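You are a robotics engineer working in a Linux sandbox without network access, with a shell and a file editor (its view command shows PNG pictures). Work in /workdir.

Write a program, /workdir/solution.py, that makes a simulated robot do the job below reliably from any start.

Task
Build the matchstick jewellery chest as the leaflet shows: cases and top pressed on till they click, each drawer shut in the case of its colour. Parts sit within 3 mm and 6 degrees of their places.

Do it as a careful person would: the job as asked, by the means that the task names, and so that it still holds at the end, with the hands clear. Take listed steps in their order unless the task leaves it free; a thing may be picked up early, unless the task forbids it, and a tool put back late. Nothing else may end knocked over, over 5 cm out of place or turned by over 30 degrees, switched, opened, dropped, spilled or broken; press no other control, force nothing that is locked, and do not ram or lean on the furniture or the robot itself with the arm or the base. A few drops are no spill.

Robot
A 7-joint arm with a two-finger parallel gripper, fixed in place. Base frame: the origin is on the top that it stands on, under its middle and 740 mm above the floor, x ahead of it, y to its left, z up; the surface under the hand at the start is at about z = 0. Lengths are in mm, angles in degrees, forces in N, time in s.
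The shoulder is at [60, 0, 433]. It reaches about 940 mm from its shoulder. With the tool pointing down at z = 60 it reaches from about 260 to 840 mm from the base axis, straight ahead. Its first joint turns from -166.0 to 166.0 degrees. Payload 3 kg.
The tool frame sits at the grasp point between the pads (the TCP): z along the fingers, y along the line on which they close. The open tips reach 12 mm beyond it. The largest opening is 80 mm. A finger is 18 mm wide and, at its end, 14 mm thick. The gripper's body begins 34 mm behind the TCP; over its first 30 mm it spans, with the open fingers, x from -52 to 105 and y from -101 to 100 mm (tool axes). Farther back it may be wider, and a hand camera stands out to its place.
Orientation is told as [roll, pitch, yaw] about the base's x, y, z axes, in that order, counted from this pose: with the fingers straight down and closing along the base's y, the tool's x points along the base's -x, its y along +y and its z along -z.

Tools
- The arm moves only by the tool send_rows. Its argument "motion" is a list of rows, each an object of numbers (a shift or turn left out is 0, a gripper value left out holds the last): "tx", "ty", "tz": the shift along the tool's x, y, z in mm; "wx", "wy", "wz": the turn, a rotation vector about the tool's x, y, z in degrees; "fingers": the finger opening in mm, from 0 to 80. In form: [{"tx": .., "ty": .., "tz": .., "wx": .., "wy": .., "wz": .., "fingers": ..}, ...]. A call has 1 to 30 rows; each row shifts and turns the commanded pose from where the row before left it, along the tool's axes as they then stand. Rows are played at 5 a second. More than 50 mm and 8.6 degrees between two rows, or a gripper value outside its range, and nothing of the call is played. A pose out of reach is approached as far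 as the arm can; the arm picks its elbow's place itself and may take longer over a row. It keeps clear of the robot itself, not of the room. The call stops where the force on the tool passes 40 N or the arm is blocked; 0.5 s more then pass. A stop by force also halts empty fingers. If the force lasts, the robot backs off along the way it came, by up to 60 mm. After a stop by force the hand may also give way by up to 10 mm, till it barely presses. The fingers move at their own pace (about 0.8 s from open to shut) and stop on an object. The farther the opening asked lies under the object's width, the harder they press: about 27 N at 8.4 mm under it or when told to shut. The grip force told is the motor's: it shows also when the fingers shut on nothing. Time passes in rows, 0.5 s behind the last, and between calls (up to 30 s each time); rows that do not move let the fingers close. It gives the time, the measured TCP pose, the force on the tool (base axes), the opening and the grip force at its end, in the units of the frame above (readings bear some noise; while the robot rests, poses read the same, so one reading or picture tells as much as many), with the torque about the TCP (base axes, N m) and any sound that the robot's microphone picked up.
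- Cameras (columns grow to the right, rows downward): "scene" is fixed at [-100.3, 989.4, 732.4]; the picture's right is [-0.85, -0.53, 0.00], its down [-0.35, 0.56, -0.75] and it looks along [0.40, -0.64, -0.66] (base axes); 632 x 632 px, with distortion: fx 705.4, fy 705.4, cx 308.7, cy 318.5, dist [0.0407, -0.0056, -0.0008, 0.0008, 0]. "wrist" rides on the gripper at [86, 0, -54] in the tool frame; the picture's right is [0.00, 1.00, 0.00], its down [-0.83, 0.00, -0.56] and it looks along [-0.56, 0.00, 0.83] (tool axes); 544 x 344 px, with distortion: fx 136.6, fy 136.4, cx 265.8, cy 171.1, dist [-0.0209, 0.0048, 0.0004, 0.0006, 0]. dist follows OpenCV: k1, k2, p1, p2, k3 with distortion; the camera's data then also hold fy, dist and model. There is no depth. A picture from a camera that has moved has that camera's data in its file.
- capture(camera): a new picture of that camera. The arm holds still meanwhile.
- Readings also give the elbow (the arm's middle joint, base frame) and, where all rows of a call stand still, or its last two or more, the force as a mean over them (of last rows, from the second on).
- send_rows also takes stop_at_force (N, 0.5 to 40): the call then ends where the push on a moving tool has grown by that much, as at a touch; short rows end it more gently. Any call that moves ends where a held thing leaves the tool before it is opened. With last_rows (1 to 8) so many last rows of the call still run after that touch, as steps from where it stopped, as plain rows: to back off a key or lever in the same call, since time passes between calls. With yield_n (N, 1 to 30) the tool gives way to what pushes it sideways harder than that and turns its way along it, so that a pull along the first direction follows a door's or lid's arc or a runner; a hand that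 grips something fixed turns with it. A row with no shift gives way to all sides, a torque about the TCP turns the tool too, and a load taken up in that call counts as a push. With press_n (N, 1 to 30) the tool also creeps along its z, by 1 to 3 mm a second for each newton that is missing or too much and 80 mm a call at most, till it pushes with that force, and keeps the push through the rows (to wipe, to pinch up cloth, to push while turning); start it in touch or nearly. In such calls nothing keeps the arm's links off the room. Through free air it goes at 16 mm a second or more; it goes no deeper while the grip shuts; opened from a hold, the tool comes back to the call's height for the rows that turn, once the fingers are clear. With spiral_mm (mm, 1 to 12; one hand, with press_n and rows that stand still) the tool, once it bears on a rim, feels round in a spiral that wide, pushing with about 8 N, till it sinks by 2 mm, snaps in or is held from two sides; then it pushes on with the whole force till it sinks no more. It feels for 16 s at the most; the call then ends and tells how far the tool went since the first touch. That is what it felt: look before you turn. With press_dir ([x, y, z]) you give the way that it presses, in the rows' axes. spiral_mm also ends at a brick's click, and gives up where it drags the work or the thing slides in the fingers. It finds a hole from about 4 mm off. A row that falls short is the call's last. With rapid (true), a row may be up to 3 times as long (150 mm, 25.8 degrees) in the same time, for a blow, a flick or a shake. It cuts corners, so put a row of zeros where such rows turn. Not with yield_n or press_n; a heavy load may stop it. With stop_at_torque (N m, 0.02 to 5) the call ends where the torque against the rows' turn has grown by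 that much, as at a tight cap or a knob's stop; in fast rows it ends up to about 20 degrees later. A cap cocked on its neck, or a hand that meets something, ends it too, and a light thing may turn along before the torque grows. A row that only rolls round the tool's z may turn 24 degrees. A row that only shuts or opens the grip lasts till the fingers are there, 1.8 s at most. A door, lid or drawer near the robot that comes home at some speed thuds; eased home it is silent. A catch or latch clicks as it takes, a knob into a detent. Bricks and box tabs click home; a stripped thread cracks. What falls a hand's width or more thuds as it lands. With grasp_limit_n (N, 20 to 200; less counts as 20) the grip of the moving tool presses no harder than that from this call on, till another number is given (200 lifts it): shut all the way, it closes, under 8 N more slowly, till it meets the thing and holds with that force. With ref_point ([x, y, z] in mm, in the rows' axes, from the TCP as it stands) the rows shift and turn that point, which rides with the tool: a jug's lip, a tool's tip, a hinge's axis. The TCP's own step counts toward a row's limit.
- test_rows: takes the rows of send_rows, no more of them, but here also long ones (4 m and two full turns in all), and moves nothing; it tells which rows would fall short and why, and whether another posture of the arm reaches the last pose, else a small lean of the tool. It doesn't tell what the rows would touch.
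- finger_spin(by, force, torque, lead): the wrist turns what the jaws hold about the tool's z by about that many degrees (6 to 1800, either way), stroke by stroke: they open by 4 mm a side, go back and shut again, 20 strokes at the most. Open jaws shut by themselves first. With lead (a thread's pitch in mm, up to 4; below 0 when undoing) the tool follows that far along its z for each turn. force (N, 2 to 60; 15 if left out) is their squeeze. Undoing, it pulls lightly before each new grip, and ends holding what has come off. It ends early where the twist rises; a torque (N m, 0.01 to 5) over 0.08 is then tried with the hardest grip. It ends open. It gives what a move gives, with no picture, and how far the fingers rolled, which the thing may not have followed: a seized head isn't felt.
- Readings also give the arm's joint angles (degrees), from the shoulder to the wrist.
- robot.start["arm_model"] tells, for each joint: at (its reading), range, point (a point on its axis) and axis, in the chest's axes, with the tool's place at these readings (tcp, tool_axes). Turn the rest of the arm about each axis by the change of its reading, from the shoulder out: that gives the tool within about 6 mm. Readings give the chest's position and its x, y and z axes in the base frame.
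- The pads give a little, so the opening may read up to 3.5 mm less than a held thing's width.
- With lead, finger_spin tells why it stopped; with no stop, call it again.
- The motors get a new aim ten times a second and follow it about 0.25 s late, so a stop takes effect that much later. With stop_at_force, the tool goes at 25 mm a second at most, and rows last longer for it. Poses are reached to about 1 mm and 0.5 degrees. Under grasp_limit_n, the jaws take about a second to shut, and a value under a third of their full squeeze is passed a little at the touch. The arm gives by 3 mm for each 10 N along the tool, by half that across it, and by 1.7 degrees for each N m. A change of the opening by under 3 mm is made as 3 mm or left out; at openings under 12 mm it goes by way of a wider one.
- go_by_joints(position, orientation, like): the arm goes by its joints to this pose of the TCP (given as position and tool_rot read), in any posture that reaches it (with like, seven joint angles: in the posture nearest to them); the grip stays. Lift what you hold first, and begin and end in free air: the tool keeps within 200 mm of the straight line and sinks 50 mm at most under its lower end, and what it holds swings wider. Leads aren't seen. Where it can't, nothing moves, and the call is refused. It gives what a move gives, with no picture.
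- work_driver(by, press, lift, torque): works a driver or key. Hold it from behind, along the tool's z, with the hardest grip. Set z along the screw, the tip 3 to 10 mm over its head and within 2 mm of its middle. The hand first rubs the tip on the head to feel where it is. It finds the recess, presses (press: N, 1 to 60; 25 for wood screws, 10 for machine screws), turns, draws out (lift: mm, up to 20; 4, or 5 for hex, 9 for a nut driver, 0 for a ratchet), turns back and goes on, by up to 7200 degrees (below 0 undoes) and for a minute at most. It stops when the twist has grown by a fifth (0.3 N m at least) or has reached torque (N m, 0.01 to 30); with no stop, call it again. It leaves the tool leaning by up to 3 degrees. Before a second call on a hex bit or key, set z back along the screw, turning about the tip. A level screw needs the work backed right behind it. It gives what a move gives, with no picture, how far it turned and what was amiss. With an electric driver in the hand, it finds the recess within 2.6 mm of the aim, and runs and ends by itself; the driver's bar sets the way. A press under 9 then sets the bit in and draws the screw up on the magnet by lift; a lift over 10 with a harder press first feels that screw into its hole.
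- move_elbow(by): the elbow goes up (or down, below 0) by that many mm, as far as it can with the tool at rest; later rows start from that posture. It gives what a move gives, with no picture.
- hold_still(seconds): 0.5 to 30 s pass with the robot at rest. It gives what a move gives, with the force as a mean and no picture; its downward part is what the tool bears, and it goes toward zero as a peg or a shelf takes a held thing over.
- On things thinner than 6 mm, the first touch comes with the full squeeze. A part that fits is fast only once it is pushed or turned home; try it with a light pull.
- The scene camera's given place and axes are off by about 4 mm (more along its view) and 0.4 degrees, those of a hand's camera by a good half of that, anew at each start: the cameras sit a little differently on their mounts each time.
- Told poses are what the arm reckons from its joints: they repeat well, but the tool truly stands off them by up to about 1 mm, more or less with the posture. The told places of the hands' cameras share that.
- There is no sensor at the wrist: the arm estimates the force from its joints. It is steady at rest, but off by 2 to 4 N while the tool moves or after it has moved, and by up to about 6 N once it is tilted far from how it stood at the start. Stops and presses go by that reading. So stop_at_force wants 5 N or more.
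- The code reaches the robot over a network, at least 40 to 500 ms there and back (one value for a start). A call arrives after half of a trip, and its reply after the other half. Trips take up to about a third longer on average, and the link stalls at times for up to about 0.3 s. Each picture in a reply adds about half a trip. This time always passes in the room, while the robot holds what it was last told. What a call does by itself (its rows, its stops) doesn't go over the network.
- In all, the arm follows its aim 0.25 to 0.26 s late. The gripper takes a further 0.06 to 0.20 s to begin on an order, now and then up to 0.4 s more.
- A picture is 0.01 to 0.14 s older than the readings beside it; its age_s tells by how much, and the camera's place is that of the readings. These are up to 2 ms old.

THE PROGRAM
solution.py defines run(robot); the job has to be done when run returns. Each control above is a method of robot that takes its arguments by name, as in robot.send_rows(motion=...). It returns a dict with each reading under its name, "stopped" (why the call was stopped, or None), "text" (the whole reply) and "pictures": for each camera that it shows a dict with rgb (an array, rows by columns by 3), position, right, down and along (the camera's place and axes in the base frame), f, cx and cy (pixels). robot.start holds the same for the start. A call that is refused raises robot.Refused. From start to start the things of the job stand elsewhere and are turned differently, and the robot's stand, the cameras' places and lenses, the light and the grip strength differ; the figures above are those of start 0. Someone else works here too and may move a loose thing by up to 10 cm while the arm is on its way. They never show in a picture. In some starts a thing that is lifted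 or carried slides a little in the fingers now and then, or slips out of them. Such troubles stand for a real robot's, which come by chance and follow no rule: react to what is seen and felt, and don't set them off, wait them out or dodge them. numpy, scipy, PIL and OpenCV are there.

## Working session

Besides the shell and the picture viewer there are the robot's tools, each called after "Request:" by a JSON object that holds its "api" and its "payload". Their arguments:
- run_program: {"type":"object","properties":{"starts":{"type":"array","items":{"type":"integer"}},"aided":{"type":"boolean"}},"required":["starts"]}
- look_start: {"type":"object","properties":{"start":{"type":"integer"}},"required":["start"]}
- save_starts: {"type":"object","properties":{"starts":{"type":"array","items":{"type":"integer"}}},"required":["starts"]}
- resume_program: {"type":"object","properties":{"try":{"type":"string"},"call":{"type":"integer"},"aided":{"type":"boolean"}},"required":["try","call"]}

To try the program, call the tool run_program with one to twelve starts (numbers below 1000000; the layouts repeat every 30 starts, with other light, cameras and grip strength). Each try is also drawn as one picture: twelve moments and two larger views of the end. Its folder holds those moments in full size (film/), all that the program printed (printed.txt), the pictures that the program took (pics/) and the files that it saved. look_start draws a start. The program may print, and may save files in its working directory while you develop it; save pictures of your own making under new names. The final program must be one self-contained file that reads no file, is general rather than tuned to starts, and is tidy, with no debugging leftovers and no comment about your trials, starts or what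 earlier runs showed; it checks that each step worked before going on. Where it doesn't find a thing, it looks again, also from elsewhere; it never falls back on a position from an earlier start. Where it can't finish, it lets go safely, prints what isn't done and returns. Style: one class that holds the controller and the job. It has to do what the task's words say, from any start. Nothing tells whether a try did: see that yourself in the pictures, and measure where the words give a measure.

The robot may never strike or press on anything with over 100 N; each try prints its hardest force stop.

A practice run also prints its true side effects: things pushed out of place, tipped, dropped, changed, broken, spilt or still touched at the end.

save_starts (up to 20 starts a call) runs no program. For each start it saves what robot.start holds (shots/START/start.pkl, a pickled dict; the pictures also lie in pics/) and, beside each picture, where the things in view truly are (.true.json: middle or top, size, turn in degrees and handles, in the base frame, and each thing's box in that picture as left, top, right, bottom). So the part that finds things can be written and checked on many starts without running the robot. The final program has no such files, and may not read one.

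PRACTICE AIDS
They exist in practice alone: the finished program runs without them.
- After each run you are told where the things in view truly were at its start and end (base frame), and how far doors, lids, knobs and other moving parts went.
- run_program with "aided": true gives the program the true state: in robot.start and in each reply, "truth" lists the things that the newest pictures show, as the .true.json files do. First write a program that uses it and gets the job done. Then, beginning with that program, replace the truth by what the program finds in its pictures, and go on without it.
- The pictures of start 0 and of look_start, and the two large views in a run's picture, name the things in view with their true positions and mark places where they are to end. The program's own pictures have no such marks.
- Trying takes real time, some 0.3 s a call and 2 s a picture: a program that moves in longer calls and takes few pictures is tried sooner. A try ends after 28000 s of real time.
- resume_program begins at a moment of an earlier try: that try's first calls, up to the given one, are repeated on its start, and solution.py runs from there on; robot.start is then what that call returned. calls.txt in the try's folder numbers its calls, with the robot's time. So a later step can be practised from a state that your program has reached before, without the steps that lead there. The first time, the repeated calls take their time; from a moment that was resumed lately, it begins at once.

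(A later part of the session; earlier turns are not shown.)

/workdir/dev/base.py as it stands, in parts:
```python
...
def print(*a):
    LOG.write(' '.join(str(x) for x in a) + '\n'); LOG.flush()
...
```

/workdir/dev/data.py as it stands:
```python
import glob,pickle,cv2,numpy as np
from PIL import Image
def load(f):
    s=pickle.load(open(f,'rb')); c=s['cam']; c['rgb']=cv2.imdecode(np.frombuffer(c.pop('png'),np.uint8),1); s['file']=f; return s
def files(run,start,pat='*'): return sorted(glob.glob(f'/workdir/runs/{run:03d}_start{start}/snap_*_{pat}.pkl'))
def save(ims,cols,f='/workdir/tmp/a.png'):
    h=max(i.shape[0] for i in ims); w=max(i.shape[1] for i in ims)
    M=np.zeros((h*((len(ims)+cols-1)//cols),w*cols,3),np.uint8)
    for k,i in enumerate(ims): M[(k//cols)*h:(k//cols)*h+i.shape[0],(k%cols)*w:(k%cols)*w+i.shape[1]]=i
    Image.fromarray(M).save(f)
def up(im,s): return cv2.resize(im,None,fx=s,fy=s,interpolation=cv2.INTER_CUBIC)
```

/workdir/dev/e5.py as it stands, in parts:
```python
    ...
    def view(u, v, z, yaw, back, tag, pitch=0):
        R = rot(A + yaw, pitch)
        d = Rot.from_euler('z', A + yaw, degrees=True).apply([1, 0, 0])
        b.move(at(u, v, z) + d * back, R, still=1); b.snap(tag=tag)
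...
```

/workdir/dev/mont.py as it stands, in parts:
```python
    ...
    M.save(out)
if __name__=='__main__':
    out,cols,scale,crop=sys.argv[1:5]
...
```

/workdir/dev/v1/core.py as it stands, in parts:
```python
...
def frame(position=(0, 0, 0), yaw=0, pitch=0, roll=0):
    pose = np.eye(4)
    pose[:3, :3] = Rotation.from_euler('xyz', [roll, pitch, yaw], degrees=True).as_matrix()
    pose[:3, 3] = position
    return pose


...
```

View /workdir/tmp/a.png

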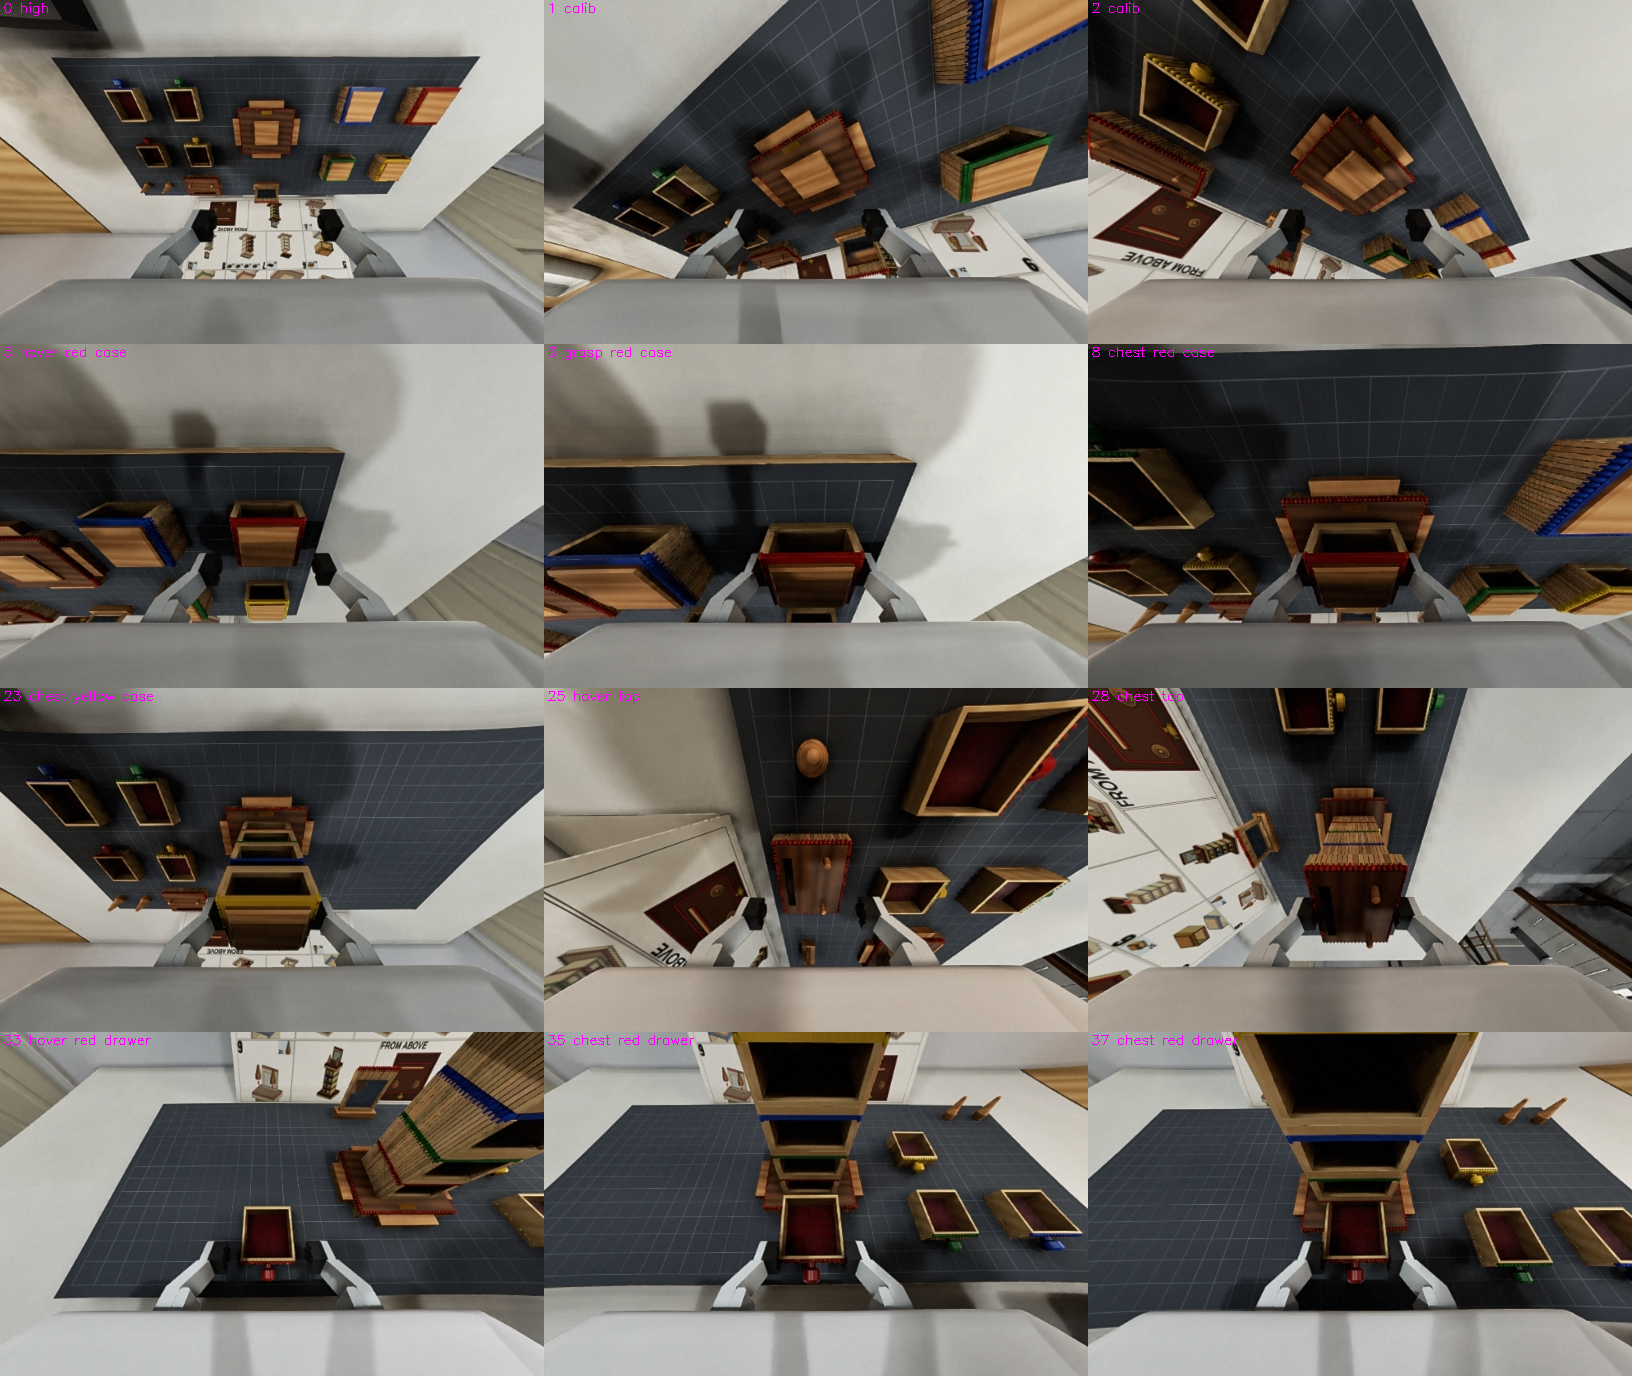

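```bash
cd /workdir/dev; cat > zoom.py <<'E'
import sys; from data import *
def old(k): return pickle.load(open(glob.glob(f'/workdir/runs/009_start9/snap_{k:03d}_*')[0],'rb'))
def gam(im,g=0.7): return (255*(im/255.)**g).astype(np.uint8)
if __name__=='__main__':
    ims=[]
    for k in map(int,sys.argv[1].split(',')):
        s=old(k); c=s['cam'] if 'cam' in s else s
        x0,y0,x1,y1=map(int,sys.argv[4].split(','))
        im=up(gam(c['rgb'][y0:y1,x0:x1]),float(sys.argv[3])); cv2.putText(im,'%d'%k,(3,12),0,0.45,(255,0,255)); ims.append(im)
    save(ims,int(sys.argv[2]))
E
python zoom.py 10,11,12,13,14,15 3 2.4 155,60,385,280
```

```text
Traceback (most recent call last):
  File "/workdir/dev/zoom.py", line 9, in <module>
    im=up(gam(c['rgb'][y0:y1,x0:x1]),float(sys.argv[3])); cv2.putText(im,'%d'%k,(3,12),0,0.45,(255,0,255)); ims.append(im)
              ~^^^^^^^
KeyError: 'rgb'
```

View /workdir/tmp/a.png

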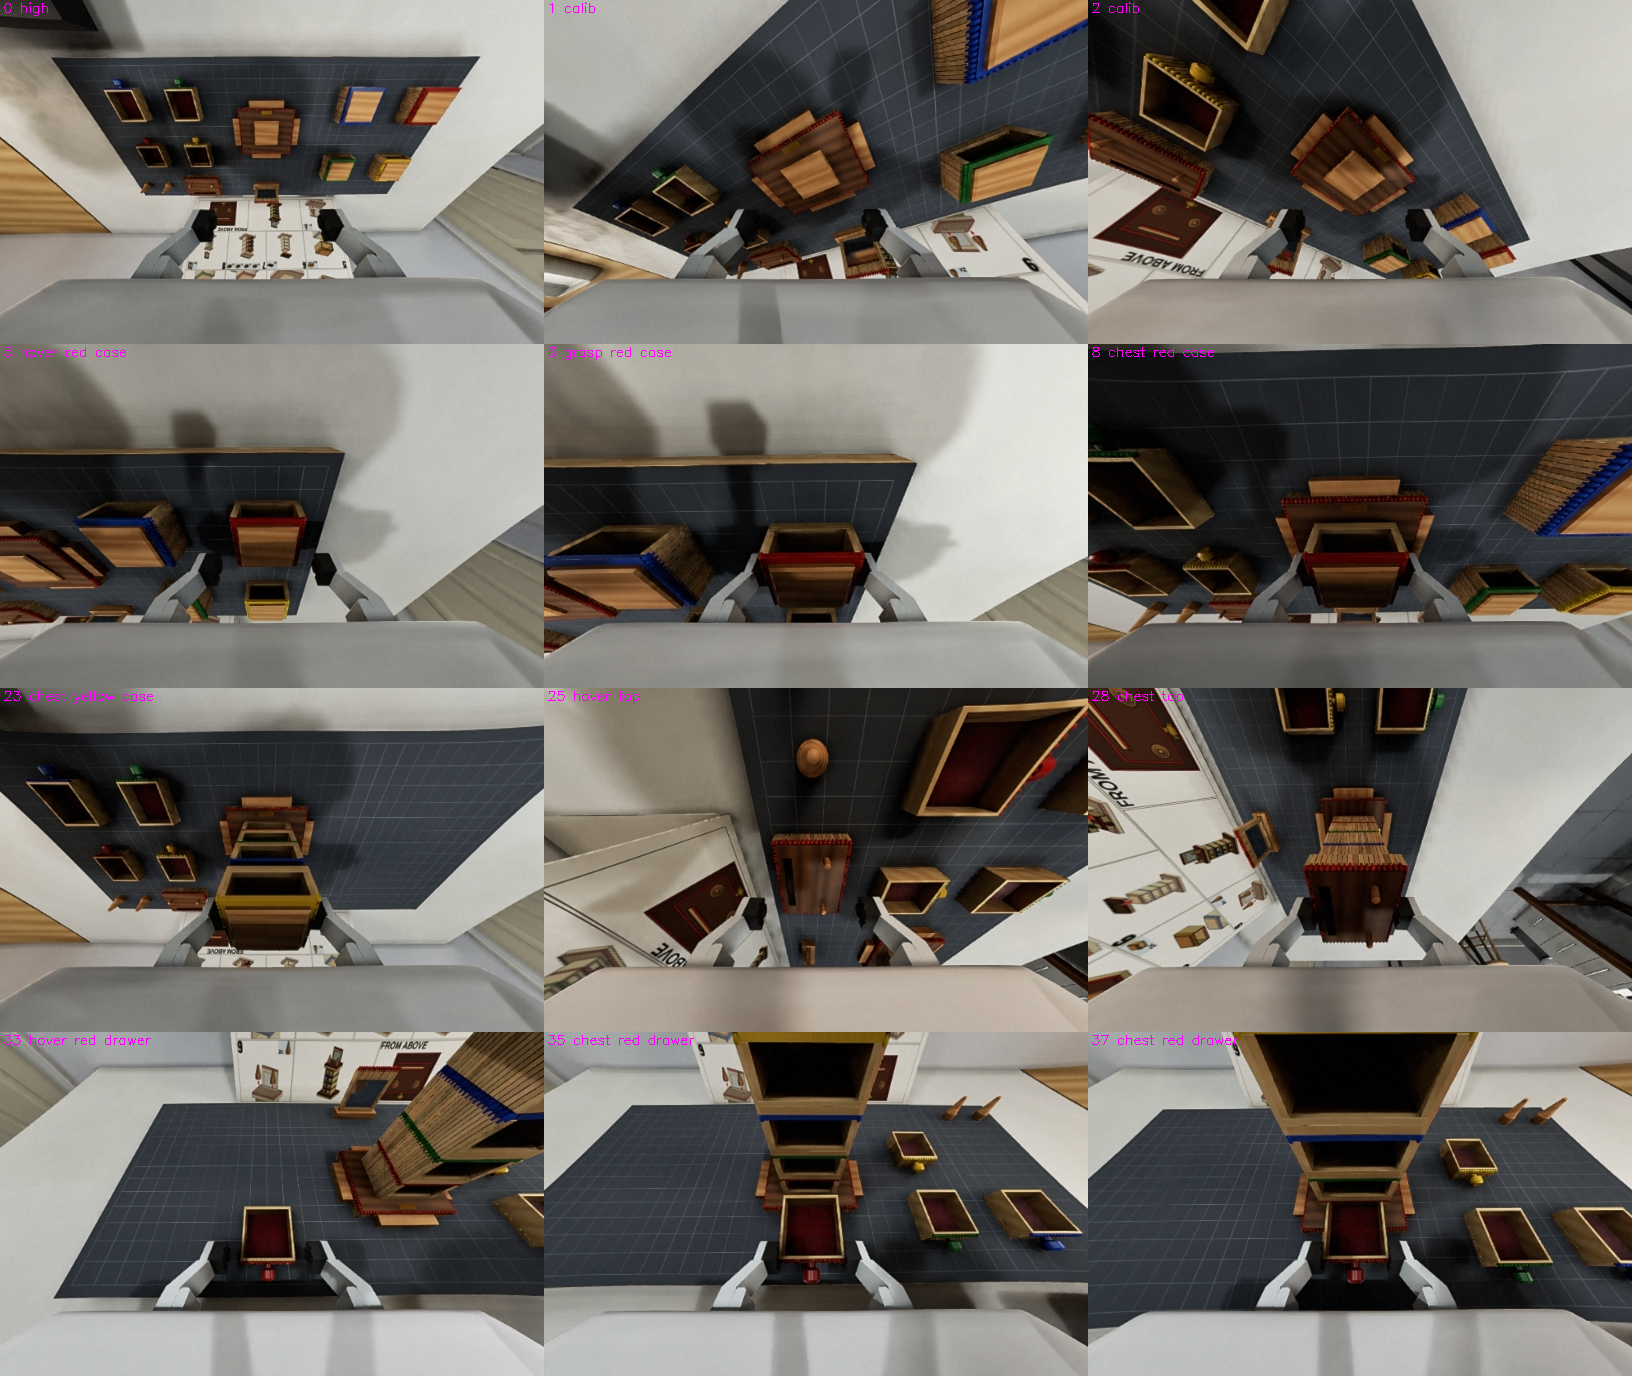

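```bash
cd /workdir/dev; python -c "
from zoom import *
s=old(10); print(s.keys()); print({k:(v.keys() if isinstance(v,dict) else type(v)) for k,v in s.items()})
s=load(files(17,6)[3]); print({k:v for k,v in s['cam'].items() if k!='rgb'})
"
```

```text
dict_keys(['stopped', 'text', 'taken', 'truth', 'pictures', 'tag', 'p', 'R', 'opening'])
{'stopped': <class 'NoneType'>, 'text': <class 'str'>, 'taken': <class 'str'>, 'truth': <class 'list'>, 'pictures': dict_keys(['wrist']), 'tag': <class 'str'>, 'p': <class 'numpy.ndarray'>, 'R': <class 'numpy.ndarray'>, 'opening': <class 'float'>}
{'position': array([330.8, 349.6, 157.8]), 'right': array([-0.8667, -0.4989, -0.003 ]), 'down': array([-0.4138,  0.7153,  0.5631]), 'along': array([-0.2788,  0.4892, -0.8264]), 'f': 136.6, 'cx': 265.8, 'cy': 171.1, 'fy': 136.4, 'dist': array([-0.0209,  0.0048,  0.0004,  0.0006,  0.    ]), 'model': 'radial', 'age_s': 0.029}
```

```bash
cd /workdir/dev; sed -i "s/c=s\['cam'\] if 'cam' in s else s/c=s['pictures']['wrist']/" zoom.py; python zoom.py 10,11,12,13,14,15 3 2.2 155,60,385,280 && echo ok
```

```text
ok
```

View /workdir/tmp/a.png

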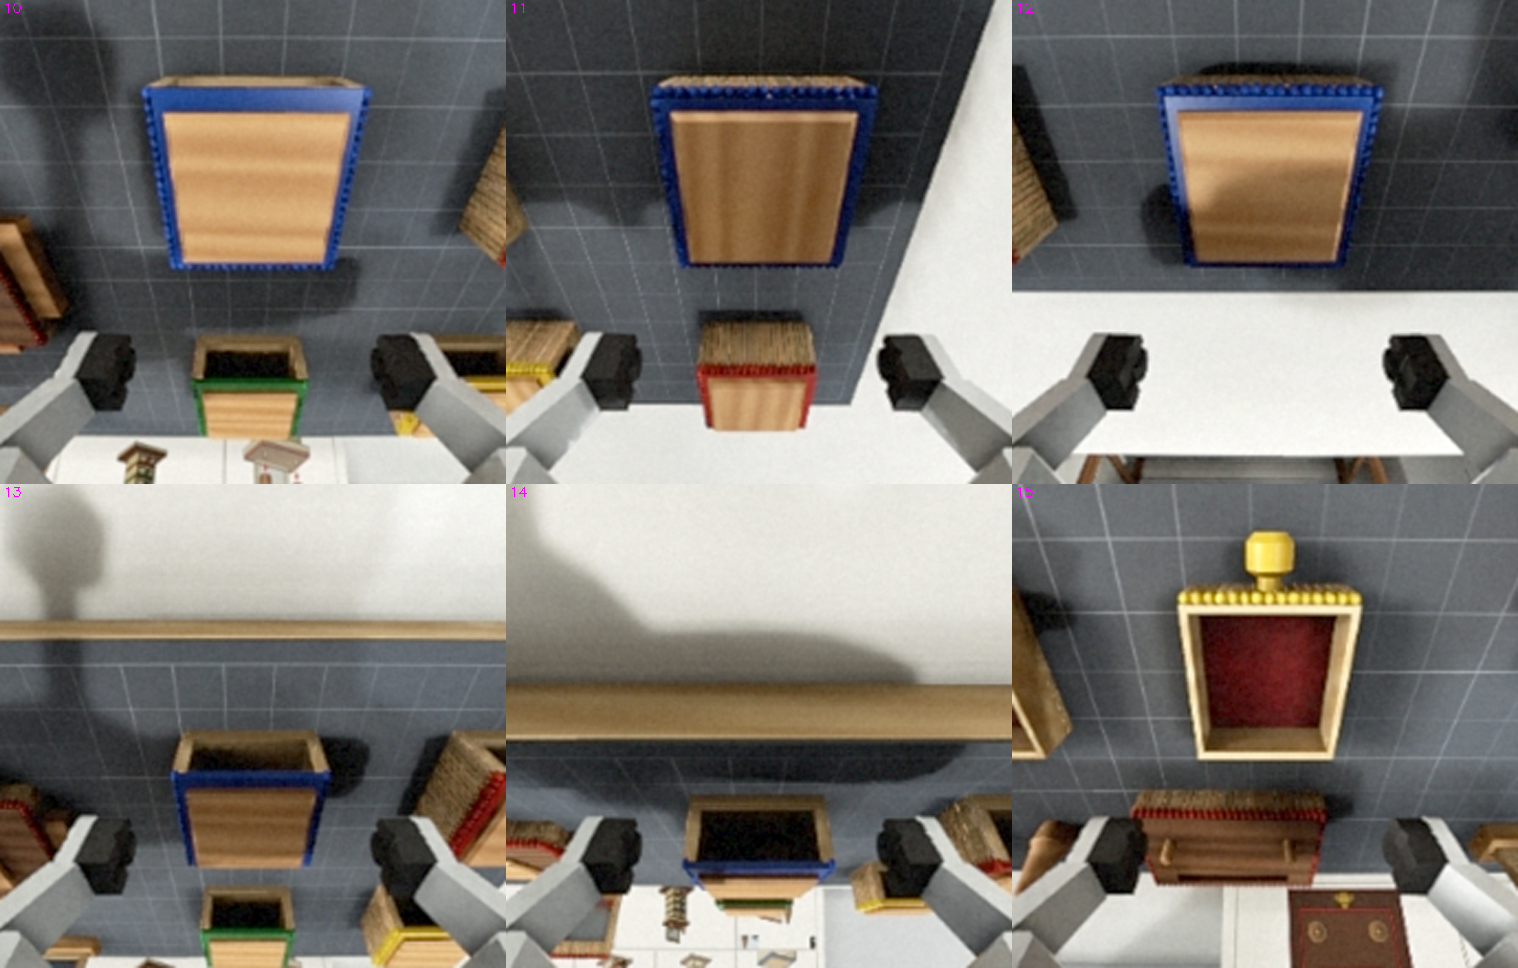

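```bash
cd /workdir/dev; python zoom.py 16,17,18,19,20,22,23,24,25,27,28,29 4 1.9 165,70,375,270 && echo ok
```

```text
ok
```

View /workdir/tmp/a.png

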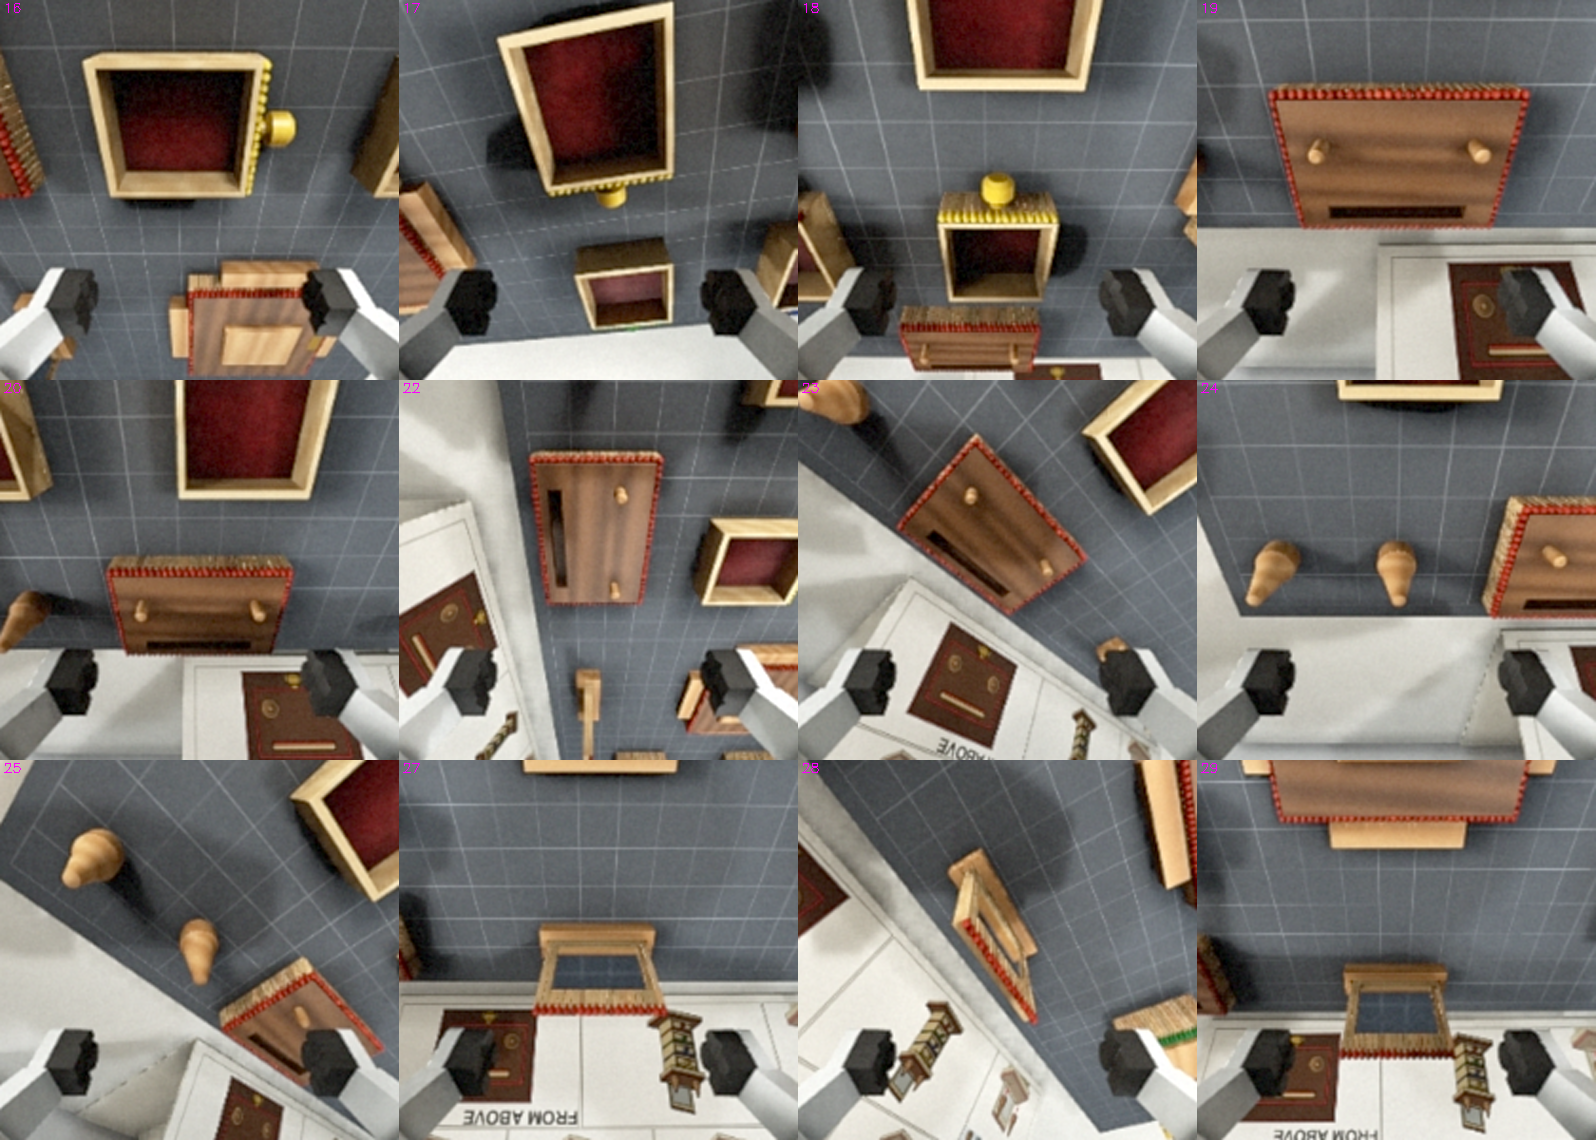

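```bash
mkdir -p /workdir/dev/v2; cd /workdir/dev/v2; sed -n '1,/^COLOURS/p' ../v1/core.py | sed '$d' > geo.py
cat > vis.py <<'E'
from geo import *
from scipy.ndimage import map_coordinates

COLOURS = ('red', 'green', 'blue', 'yellow')
TINTS = {'room': (170, 170, 165), 'hand': (150, 150, 150), 'mat': (58, 63, 72), 'wood': (190, 140, 90), 'sticks': (140, 108, 68),
         'pale': (200, 175, 120), 'brown': (110, 65, 45), 'felt': (70, 15, 20), 'dark': (25, 20, 15), 'glass': (60, 70, 85),
         'red': (135, 25, 22), 'green': (35, 95, 45), 'blue': (30, 50, 125), 'yellow': (185, 155, 35)}
STUFF = {name: k for k, name in enumerate(TINTS)}
PAINT = np.array(list(TINTS.values()), float)


def moved(pose, points):
    return points @ pose[:3, :3].T + pose[:3, 3]


def prism(stuff, bottom, top):
    after = np.roll(bottom, -1, 0)
    axis = np.cross(bottom[1] - bottom[0], bottom[2] - bottom[1])
    normals = np.r_[np.cross(after - bottom, top - bottom), [-axis, axis]]
    normals /= norm(normals, axis=1, keepdims=True)
    offsets = (normals * np.r_[bottom, bottom[:1], top[:1]]).sum(1)
    edges = np.stack([np.r_[bottom, top, bottom], np.r_[after, np.roll(top, -1, 0), top]], 1)
    return np.c_[normals, offsets], edges, STUFF[stuff]


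def block(stuff, x, y, z):
    (x0, x1), (y0, y1), z = (np.sort(s) if np.ndim(s) else (-s, s) for s in (x, y, z))
    return prism(stuff, *(np.array([(x0, y0, h), (x1, y0, h), (x1, y1, h), (x0, y1, h)], float) for h in z))


def turned(stuff, radii, z, pose=np.eye(4), sides=16):
    angles = np.arange(sides) * 2 * np.pi / sides
    return prism(stuff, *(moved(pose, np.c_[r * np.cos(angles), r * np.sin(angles), np.full(sides, h)])
                          for r, h in zip(radii, z)))


def shape(*solids):
    planes, edges, stuffs = zip(*solids)
    counts = [len(p) for p in planes]
    edges = np.concatenate(edges)
    middle = (edges.min((0, 1)) + edges.max((0, 1))) / 2
    return {'planes': np.concatenate(planes), 'firsts': np.cumsum([0] + counts[:-1]), 'edges': edges,
            'solid': np.repeat(np.arange(len(counts)), counts), 'stuff': np.array(stuffs),
            'middle': middle, 'radius': norm(edges - middle, axis=2).max()}


def cast(bodies, origin, rays):
    """Depth, stuff, normal and body that each unit ray meets first."""
    depth, normal = np.full(len(rays), np.inf), np.zeros((len(rays), 3))
    stuff, body = np.zeros(len(rays), int), np.full(len(rays), -1)
    for k, (model, pose) in enumerate(bodies):
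        middle = moved(pose, model['middle']) - origin
        near = np.flatnonzero(middle @ middle - np.maximum(rays @ middle, 0) ** 2 < model['radius'] ** 2)
        if not len(near):
            continue
        normals = model['planes'][:, :3] @ pose[:3, :3].T
        slope = rays[near] @ normals.T + 1e-12
        reach = (model['planes'][:, 3] - normals @ (origin - pose[:3, 3])) / slope
        entries = np.where(slope < 0, reach, -np.inf)
        enter = np.maximum.reduceat(entries, model['firsts'], 1)
        leave = np.minimum.reduceat(np.where(slope > 0, reach, np.inf), model['firsts'], 1)
        enter[(enter > leave) | (enter < 0)] = np.inf
        first = enter.min(1) < depth[near] - 1e-6
        near, solid = near[first], enter[first].argmin(1)
        face = np.where(model['solid'] == solid[:, None], entries[first], -np.inf).argmax(1)
        depth[near], normal[near], stuff[near], body[near] = enter[first].min(1), normals[face], model['stuff'][solid], k
    return depth, stuff, normal, body


def develop(shot):
    lens = np.array([[shot['f'], 0, shot['cx']], [0, shot['fy'], shot['cy']], [0, 0, 1]])
    maps = cv2.initUndistortRectifyMap(lens, np.array(shot['dist']), None, lens, shot['rgb'].shape[1::-1], cv2.CV_32FC1)
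    place = np.eye(4)
    place[:3, :3] = Rotation.from_matrix(np.array([shot['right'], shot['down'], shot['along']]).T).as_matrix()
    place[:3, 3] = shot['position']
    rgb = cv2.remap(shot['rgb'].astype(np.float32), *maps, cv2.INTER_CUBIC, borderMode=cv2.BORDER_REPLICATE)
    return {'rgb': np.maximum(rgb, 0), 'lens': lens, 'place': place}


def project(view, points):
    seen = moved(inv(view['place']), points) @ view['lens'].T
    return seen[..., :2] / np.maximum(seen[..., 2:], 1)


def rays_of(view, pixels):
    rays = np.c_[pixels, np.ones(len(pixels))] @ inv(view['lens']).T @ view['place'][:3, :3].T
    return rays / norm(rays, axis=1, keepdims=True)


def within(view, pixels, margin=0):
    return ((pixels >= margin) & (pixels <= np.array(view['rgb'].shape[1::-1]) - 1 - margin)).all(-1)


def outline(view, model, pose, others):
    """Points on the visible edges of a body, with their tangents, run numbers and the stuffs on both sides."""
    ends = moved(pose, model['edges'])
    origin = view['place'][:3, 3]
    lengths = norm(np.diff(project(view, ends), axis=1)[:, 0], axis=1)
    counts = np.clip(np.rint(lengths / 1.5), 1, 240).astype(int)
    edge = np.repeat(np.arange(len(ends)), counts)
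    share = (np.arange(len(edge)) - (np.cumsum(counts) - counts)[edge] + 0.5) / counts[edge]
    tangents = (ends[:, 1] - ends[:, 0])[edge]
    points = ends[edge, 0] + share[:, None] * tangents
    run = 100 * edge + (share * np.ceil(counts / 8)[edge]).astype(int)
    keep = within(view, project(view, points), 3)
    points, tangents, run, share = points[keep], tangents[keep], run[keep], share[keep]
    across = np.cross(tangents, points - origin)
    across /= norm(across, axis=1, keepdims=True) + 1e-9
    distance = norm(points - origin, axis=1)
    rays = np.concatenate([(points - origin + side * across) / distance[:, None] for side in (-0.04, 0.04)])
    rays /= norm(rays, axis=1, keepdims=True)
    depth, stuff, normal, body = (a.reshape(2, len(points), *a.shape[1:]) for a in cast([(model, pose)] + others, origin, rays))
    mine = ((np.abs(depth - distance) < 0.6) & (body == 0)).any(0) & (depth > distance - 0.6).all(0)
    distinct = (stuff[0] != stuff[1]) | ((normal[0] * normal[1]).sum(1) < 0.7) | (depth.max(0) > distance + 6)
    keep = mine & distinct & (stuff != STUFF['hand']).all(0)
    run = np.unique(run[keep] * 400 + stuff[0, keep] * 20 + stuff[1, keep], return_inverse=True)[1]
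    return {'points': moved(inv(pose), points[keep]), 'tangents': tangents[keep] @ pose[:3, :3], 'run': run, 'stuff': stuff[:, keep].T,
            'edge': edge[within(view, project(view, ends[edge, 0] + ((np.arange(len(edge)) - (np.cumsum(counts) - counts)[edge] + 0.5) / counts[edge])[:, None] * (ends[:, 1] - ends[:, 0])[edge]), 3)][keep], 'share': share[keep]}
E
cat > models.py <<'E'
from vis import *
D = dict(
 c_x=29., c_y=29., c_px=29., c_pf=29., c_py=29., c_pz0=27.3, c_pz1=30., c_t=24., c_tz=34., c_oy=24., c_oz0=7., c_oz1=27.2,
 d_y=23., d_b=26., d_f=-23., d_iy=20.3, d_ib=23.3, d_if=-20.3, d_z=19., d_fl=3., d_hf=-26.3, d_hz0=15.5, d_hz1=19., d_ff=-26., d_kr=5.7, d_kx0=30.5, d_kx1=39.5, d_kz=9.5,
 t_x=29., t_y=42., t_hx=29.2, t_hy=42.2, t_hz0=10.8, t_hz1=13.9, t_px=26., t_py=39., t_pz=14., t_s0=16., t_s1=23., t_sy=29., t_gx=-12., t_gy=27., t_gr=2.5, t_gz=25.,
 f_x=45., f_y=52., f_hx=45.2, f_hy=52.2, f_hz0=10.8, f_hz1=13.9, f_px=42., f_py=49., f_pz=14., f_t=24., f_tz=18.,
 k_x0=46.5, k_x1=56.5, k_xl=28., k_y0=53.5, k_y1=63.5, k_yl=26., k_z=10.,
 m_x=3., m_y=28., m_hz0=62.5, m_hz1=66., m_gy=21., m_gz0=17., m_gz1=52., h_x=9., h_y=36., h_z=10.,
 o_r=8.5, o_z0=11., o_r1=8.5, o_r2=2.7, o_z1=35.,
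 b_0=-120., b_1=180., b_y=340.)
def build(D):
    class d: pass
    d.__dict__; [setattr(d, k, v) for k, v in D.items()]
    M = {}
    for c in COLOURS:
        M[c + ' case'] = shape(block('sticks', d.c_x, d.c_y, (0, d.c_pz0)), block('dark', (-d.c_x - .02, -20), d.c_oy, (d.c_oz0, d.c_oz1)),
                               block(c, (-d.c_pf, d.c_px), d.c_py, (d.c_pz0, d.c_pz1)), block('wood', d.c_t, d.c_t, (d.c_pz1, d.c_tz)))
        M[c + ' drawer'] = shape(block('felt', (d.d_if, d.d_ib), d.d_iy, (0, d.d_fl)),
                                 *(block('pale', (d.d_f, d.d_b), (s * d.d_iy, s * d.d_y), (0, d.d_z)) for s in (-1, 1)),
                                 block('pale', (d.d_ib, d.d_b), d.d_iy, (0, d.d_z)), block('pale', (d.d_f, d.d_if), d.d_iy, (0, d.d_z)),
                                 block('sticks', (d.d_ff, d.d_f), d.d_y, (0, d.d_hz0)), block(c, (d.d_hf, d.d_f), d.d_y, (d.d_hz0, d.d_hz1)),
                                 turned(c, (d.d_kr, d.d_kr), (d.d_kx0, d.d_kx1), frame((0, 0, d.d_kz), pitch=-90), 12))
    M['top'] = shape(block('sticks', d.t_x, d.t_y, (0, d.t_hz0)), block('red', d.t_hx, d.t_hy, (d.t_hz0, d.t_hz1)), block('brown', d.t_px, d.t_py, (10, d.t_hz1 + .02)),
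                     block('dark', (d.t_s0, d.t_s1), d.t_sy, (10, d.t_hz1 + .04)),
                     *(turned('wood', (d.t_gr, d.t_gr), (10, d.t_gz), frame((d.t_gx, s * d.t_gy, 0)), 8) for s in (-1, 1)))
    M['foot'] = shape(block('sticks', d.f_x, d.f_y, (0, d.f_hz0)), block('red', d.f_hx, d.f_hy, (d.f_hz0, d.f_hz1)), block('brown', d.f_px, d.f_py, (10, d.f_hz1 + .02)),
                      block('wood', d.f_t, d.f_t, (10, d.f_tz)))
    M['cleats'] = shape(*(block('wood', (s * d.k_x0, s * d.k_x1), d.k_xl, (0, d.k_z)) for s in (-1, 1)),
                        *(block('wood', d.k_yl, (s * d.k_y0, s * d.k_y1), (0, d.k_z)) for s in (-1, 1)))
    M['mirror'] = shape(block('sticks', d.m_x, d.m_y, (0, d.m_hz0)), block('red', d.m_x, d.m_y, (d.m_hz0, d.m_hz1)),
                        block('glass', (-d.m_x - .02, 0), d.m_gy, (d.m_gz0, d.m_gz1)))
    M['holder'] = shape(block('wood', d.h_x, d.h_y, (0, d.h_z)))
    M['left cone'] = M['right cone'] = shape(turned('wood', (d.o_r, d.o_r), (0, d.o_z0)), turned('wood', (d.o_r1, d.o_r2), (d.o_z0, d.o_z1)))
    M['board'] = shape(block('mat', (d.b_0, d.b_1), d.b_y, (-1, 0)), block('sticks', (d.b_0, d.b_1), d.b_y, (-19, -1)))
    return M
def hand(opening):
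    h = opening / 2
    S = [block('hand', (-60, 23), 104, (-100, -31))]
    for s in (-1, 1):
        def ring(y0, y1, z, x=10.5):
            y0, y1 = sorted((s * (h + y0), s * (h + y1)))
            return np.array([(-x, y0, z), (x, y0, z), (x, y1, z), (-x, y1, z)], float)
        S += [prism('hand', ring(-0.5, 22, -10), ring(-0.5, 15, 13.5)), prism('hand', ring(14, 42, -34, 14), ring(0, 22, -10))]
    return shape(*S)
E
cat > common.py <<'E'
import sys; sys.path.insert(0,'/workdir/dev')
from models import *
from data import load, files, save, up
import pickle, glob
np.set_printoptions(suppress=True, precision=2, linewidth=200)
SEATS = {'foot': frame()}
SEATS.update({c + ' case': frame((0, 0, 14 + 30.1 * k)) for k, c in enumerate(COLOURS)})
SEATS['top'] = frame((0, 0, 134.5))
SEATS.update({c + ' drawer': frame((-1, 0, 21 + 30.1 * k)) for k, c in enumerate(COLOURS)})
SEATS.update({'mirror': frame((19.5, 0, 141.8)), 'left cone': frame((-12, 27, 149.5)), 'right cone': frame((-12, -27, 149.5))})
RUNS = {1:16, 9:16, 10:16, 15:16, **{s:17 for s in (0,2,3,4,5,6,7,8,11,12)}}
def gam(im,g=0.7): return (255*(np.clip(im,0,255)/255.)**g).astype(np.uint8)
def bodies(s, M, board):
    B = {n: p for n, p in s['loose'].items()}
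    B.update({n: s['foot'] @ SEATS[n] for n in s['built']})
    if s['held']: B[s['held']] = s['pose'] @ s['in_hand']
    B.update(board=board, cleats=board, holder=board @ frame((142, 0, 0)))
    B = {n: (M[n], p) for n, p in B.items()}
    B['hand'] = (hand(s['opening']), s['pose'])
    return B
def render(view, B):
    h, w = view['rgb'].shape[:2]
    px = np.mgrid[:h, :w][::-1].reshape(2, -1).T
    d, st, n, b = cast(list(B.values()), view['place'][:3, 3], rays_of(view, px))
    return (PAINT[st] * np.where(b < 0, 1, 0.75 + 0.25 * n[:, 2])[:, None]).reshape(h, w, 3), st.reshape(h, w)
def draw(view, pts, S, crop=None, col=(0, 255, 255), im=None, g=0.7):
    x0, y0, x1, y1 = crop or (0, 0, *view['rgb'].shape[1::-1])
    if im is None: im = up(gam(view['rgb'][y0:y1, x0:x1], g), S)
    for x, y in (project(view, pts) - (x0, y0) + 0.5) * S - 0.5:
        if 0 <= x < im.shape[1] - 1 and 0 <= y < im.shape[0] - 1: im[int(y + .5), int(x + .5)] = col
    return im
E
cat > t1.py <<'E'
from common import *
import time
M=build(D); fs=files(17,6); board=load(fs[0])['foot']; ims=[]
for k in (1,6,35,73):
    s=load(fs[k]); v=develop(s['cam']); B=bodies(s,M,board)
    t=time.time(); r,st=render(v,B); print(time.time()-t)
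    pts=[]
    for n,(m,p) in B.items():
        t=time.time(); o=outline(v,m,p,[b for k2,b in B.items() if k2!=n]); pts.append(moved(p,o['points']))
        if n=='foot': print(n,len(o['points']),time.time()-t)
    im=draw(v,np.concatenate(pts),1.5)
    e=cv2.morphologyEx(up((st==1).astype(np.uint8),1.5),cv2.MORPH_GRADIENT,np.ones((2,2)))>0; im[e]=(255,0,255)
    ims.append(im)
save(ims,2)
E
python t1.py
```

```text
0.30164027214050293
foot 684 0.00451970100402832
0.1740550994873047
foot 93 0.0030012130737304688
0.20490598678588867
foot 229 0.005881547927856445
0.16842126846313477
foot 269 0.006770133972167969
```

View /workdir/tmp/a.png

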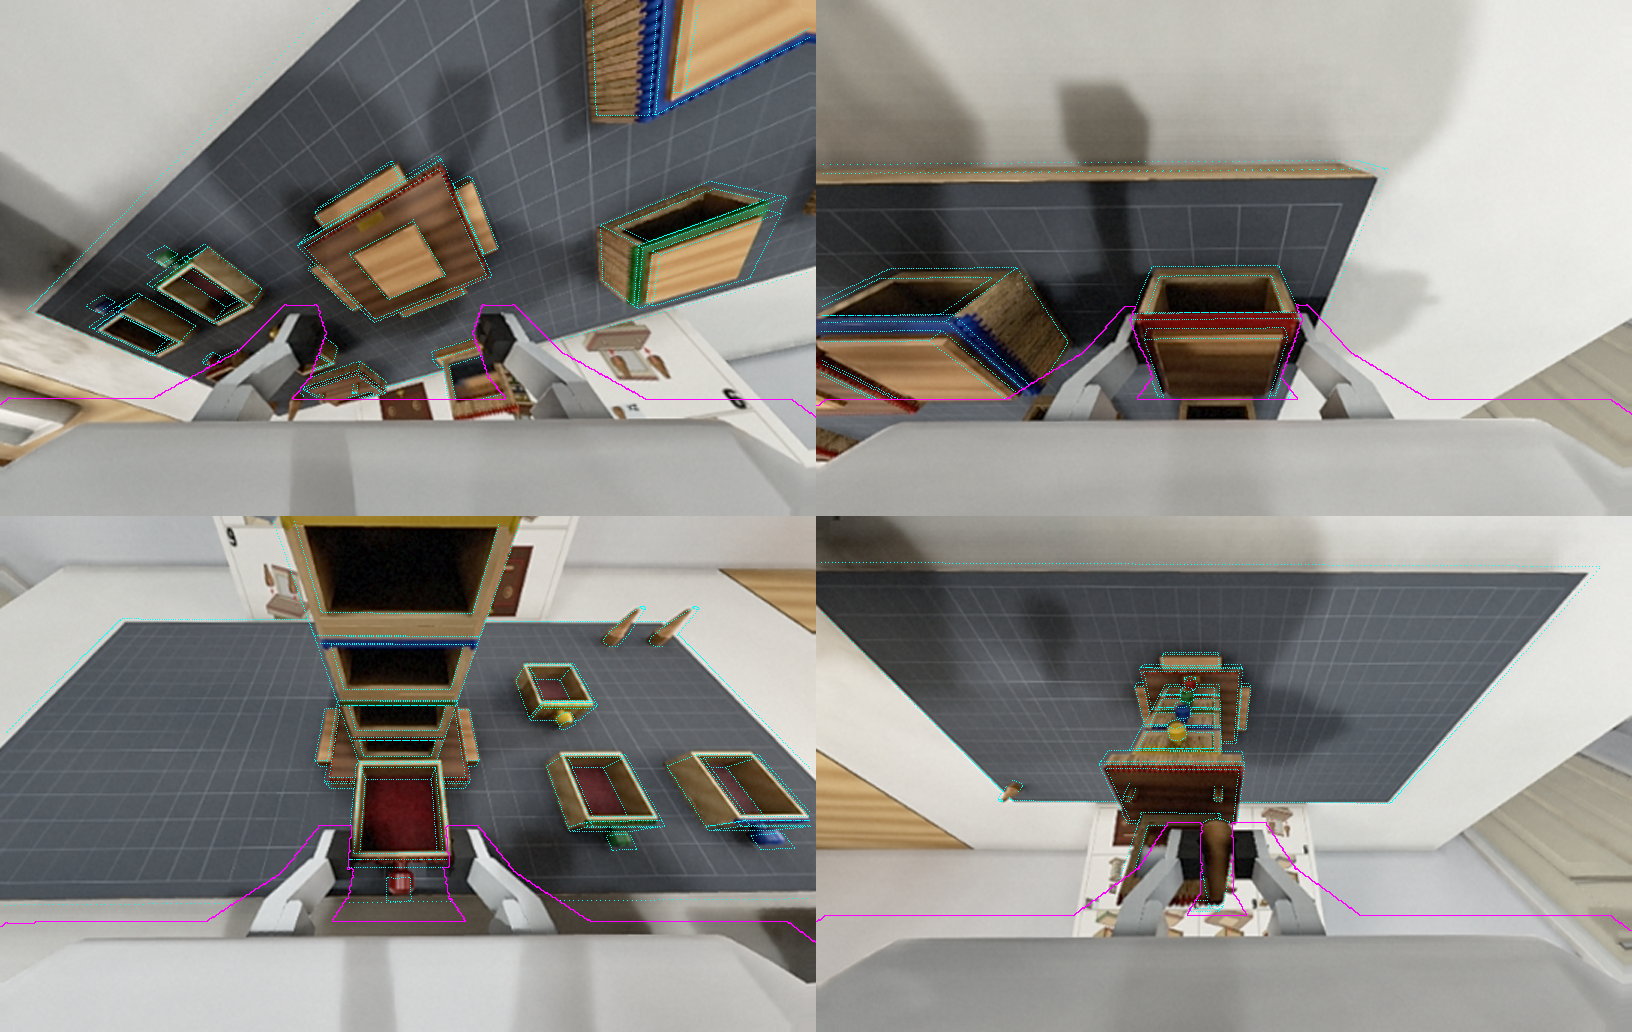

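```bash
cd /workdir/dev/v2; cat > t2.py <<'E'
from common import *
fs=files(17,6); ims=[]
for k in (0,73):
  s=load(fs[k]); v=develop(s['cam']); h=s['opening']/2
  for x in (9,):
    S=9; ys=np.arange(-8,48,1/S); zs=np.arange(22,-40,-1/S); Z,Y=np.meshgrid(zs,ys,indexing='ij')
    uv=project(v,moved(s['pose'],np.stack([np.full_like(Y,x),Y+h,Z],-1))).astype(np.float32)
    im=gam(cv2.remap(v['rgb'],uv[...,0],uv[...,1],cv2.INTER_CUBIC))
    for y in range(0,48,10): cv2.line(im,(int((y+8)*S),0),(int((y+8)*S),999),(255,0,255)); cv2.putText(im,str(y),(int((y+8)*S),12),0,.4,(255,255,0))
    for z in range(-30,22,10): cv2.line(im,(0,int((22-z)*S)),(999,int((22-z)*S)),(255,0,255)); cv2.putText(im,str(z),(0,int((22-z)*S)),0,.4,(255,255,0))
    ims.append(im)
save(ims,2)
E
python t2.py
```

```text
(no output)
```

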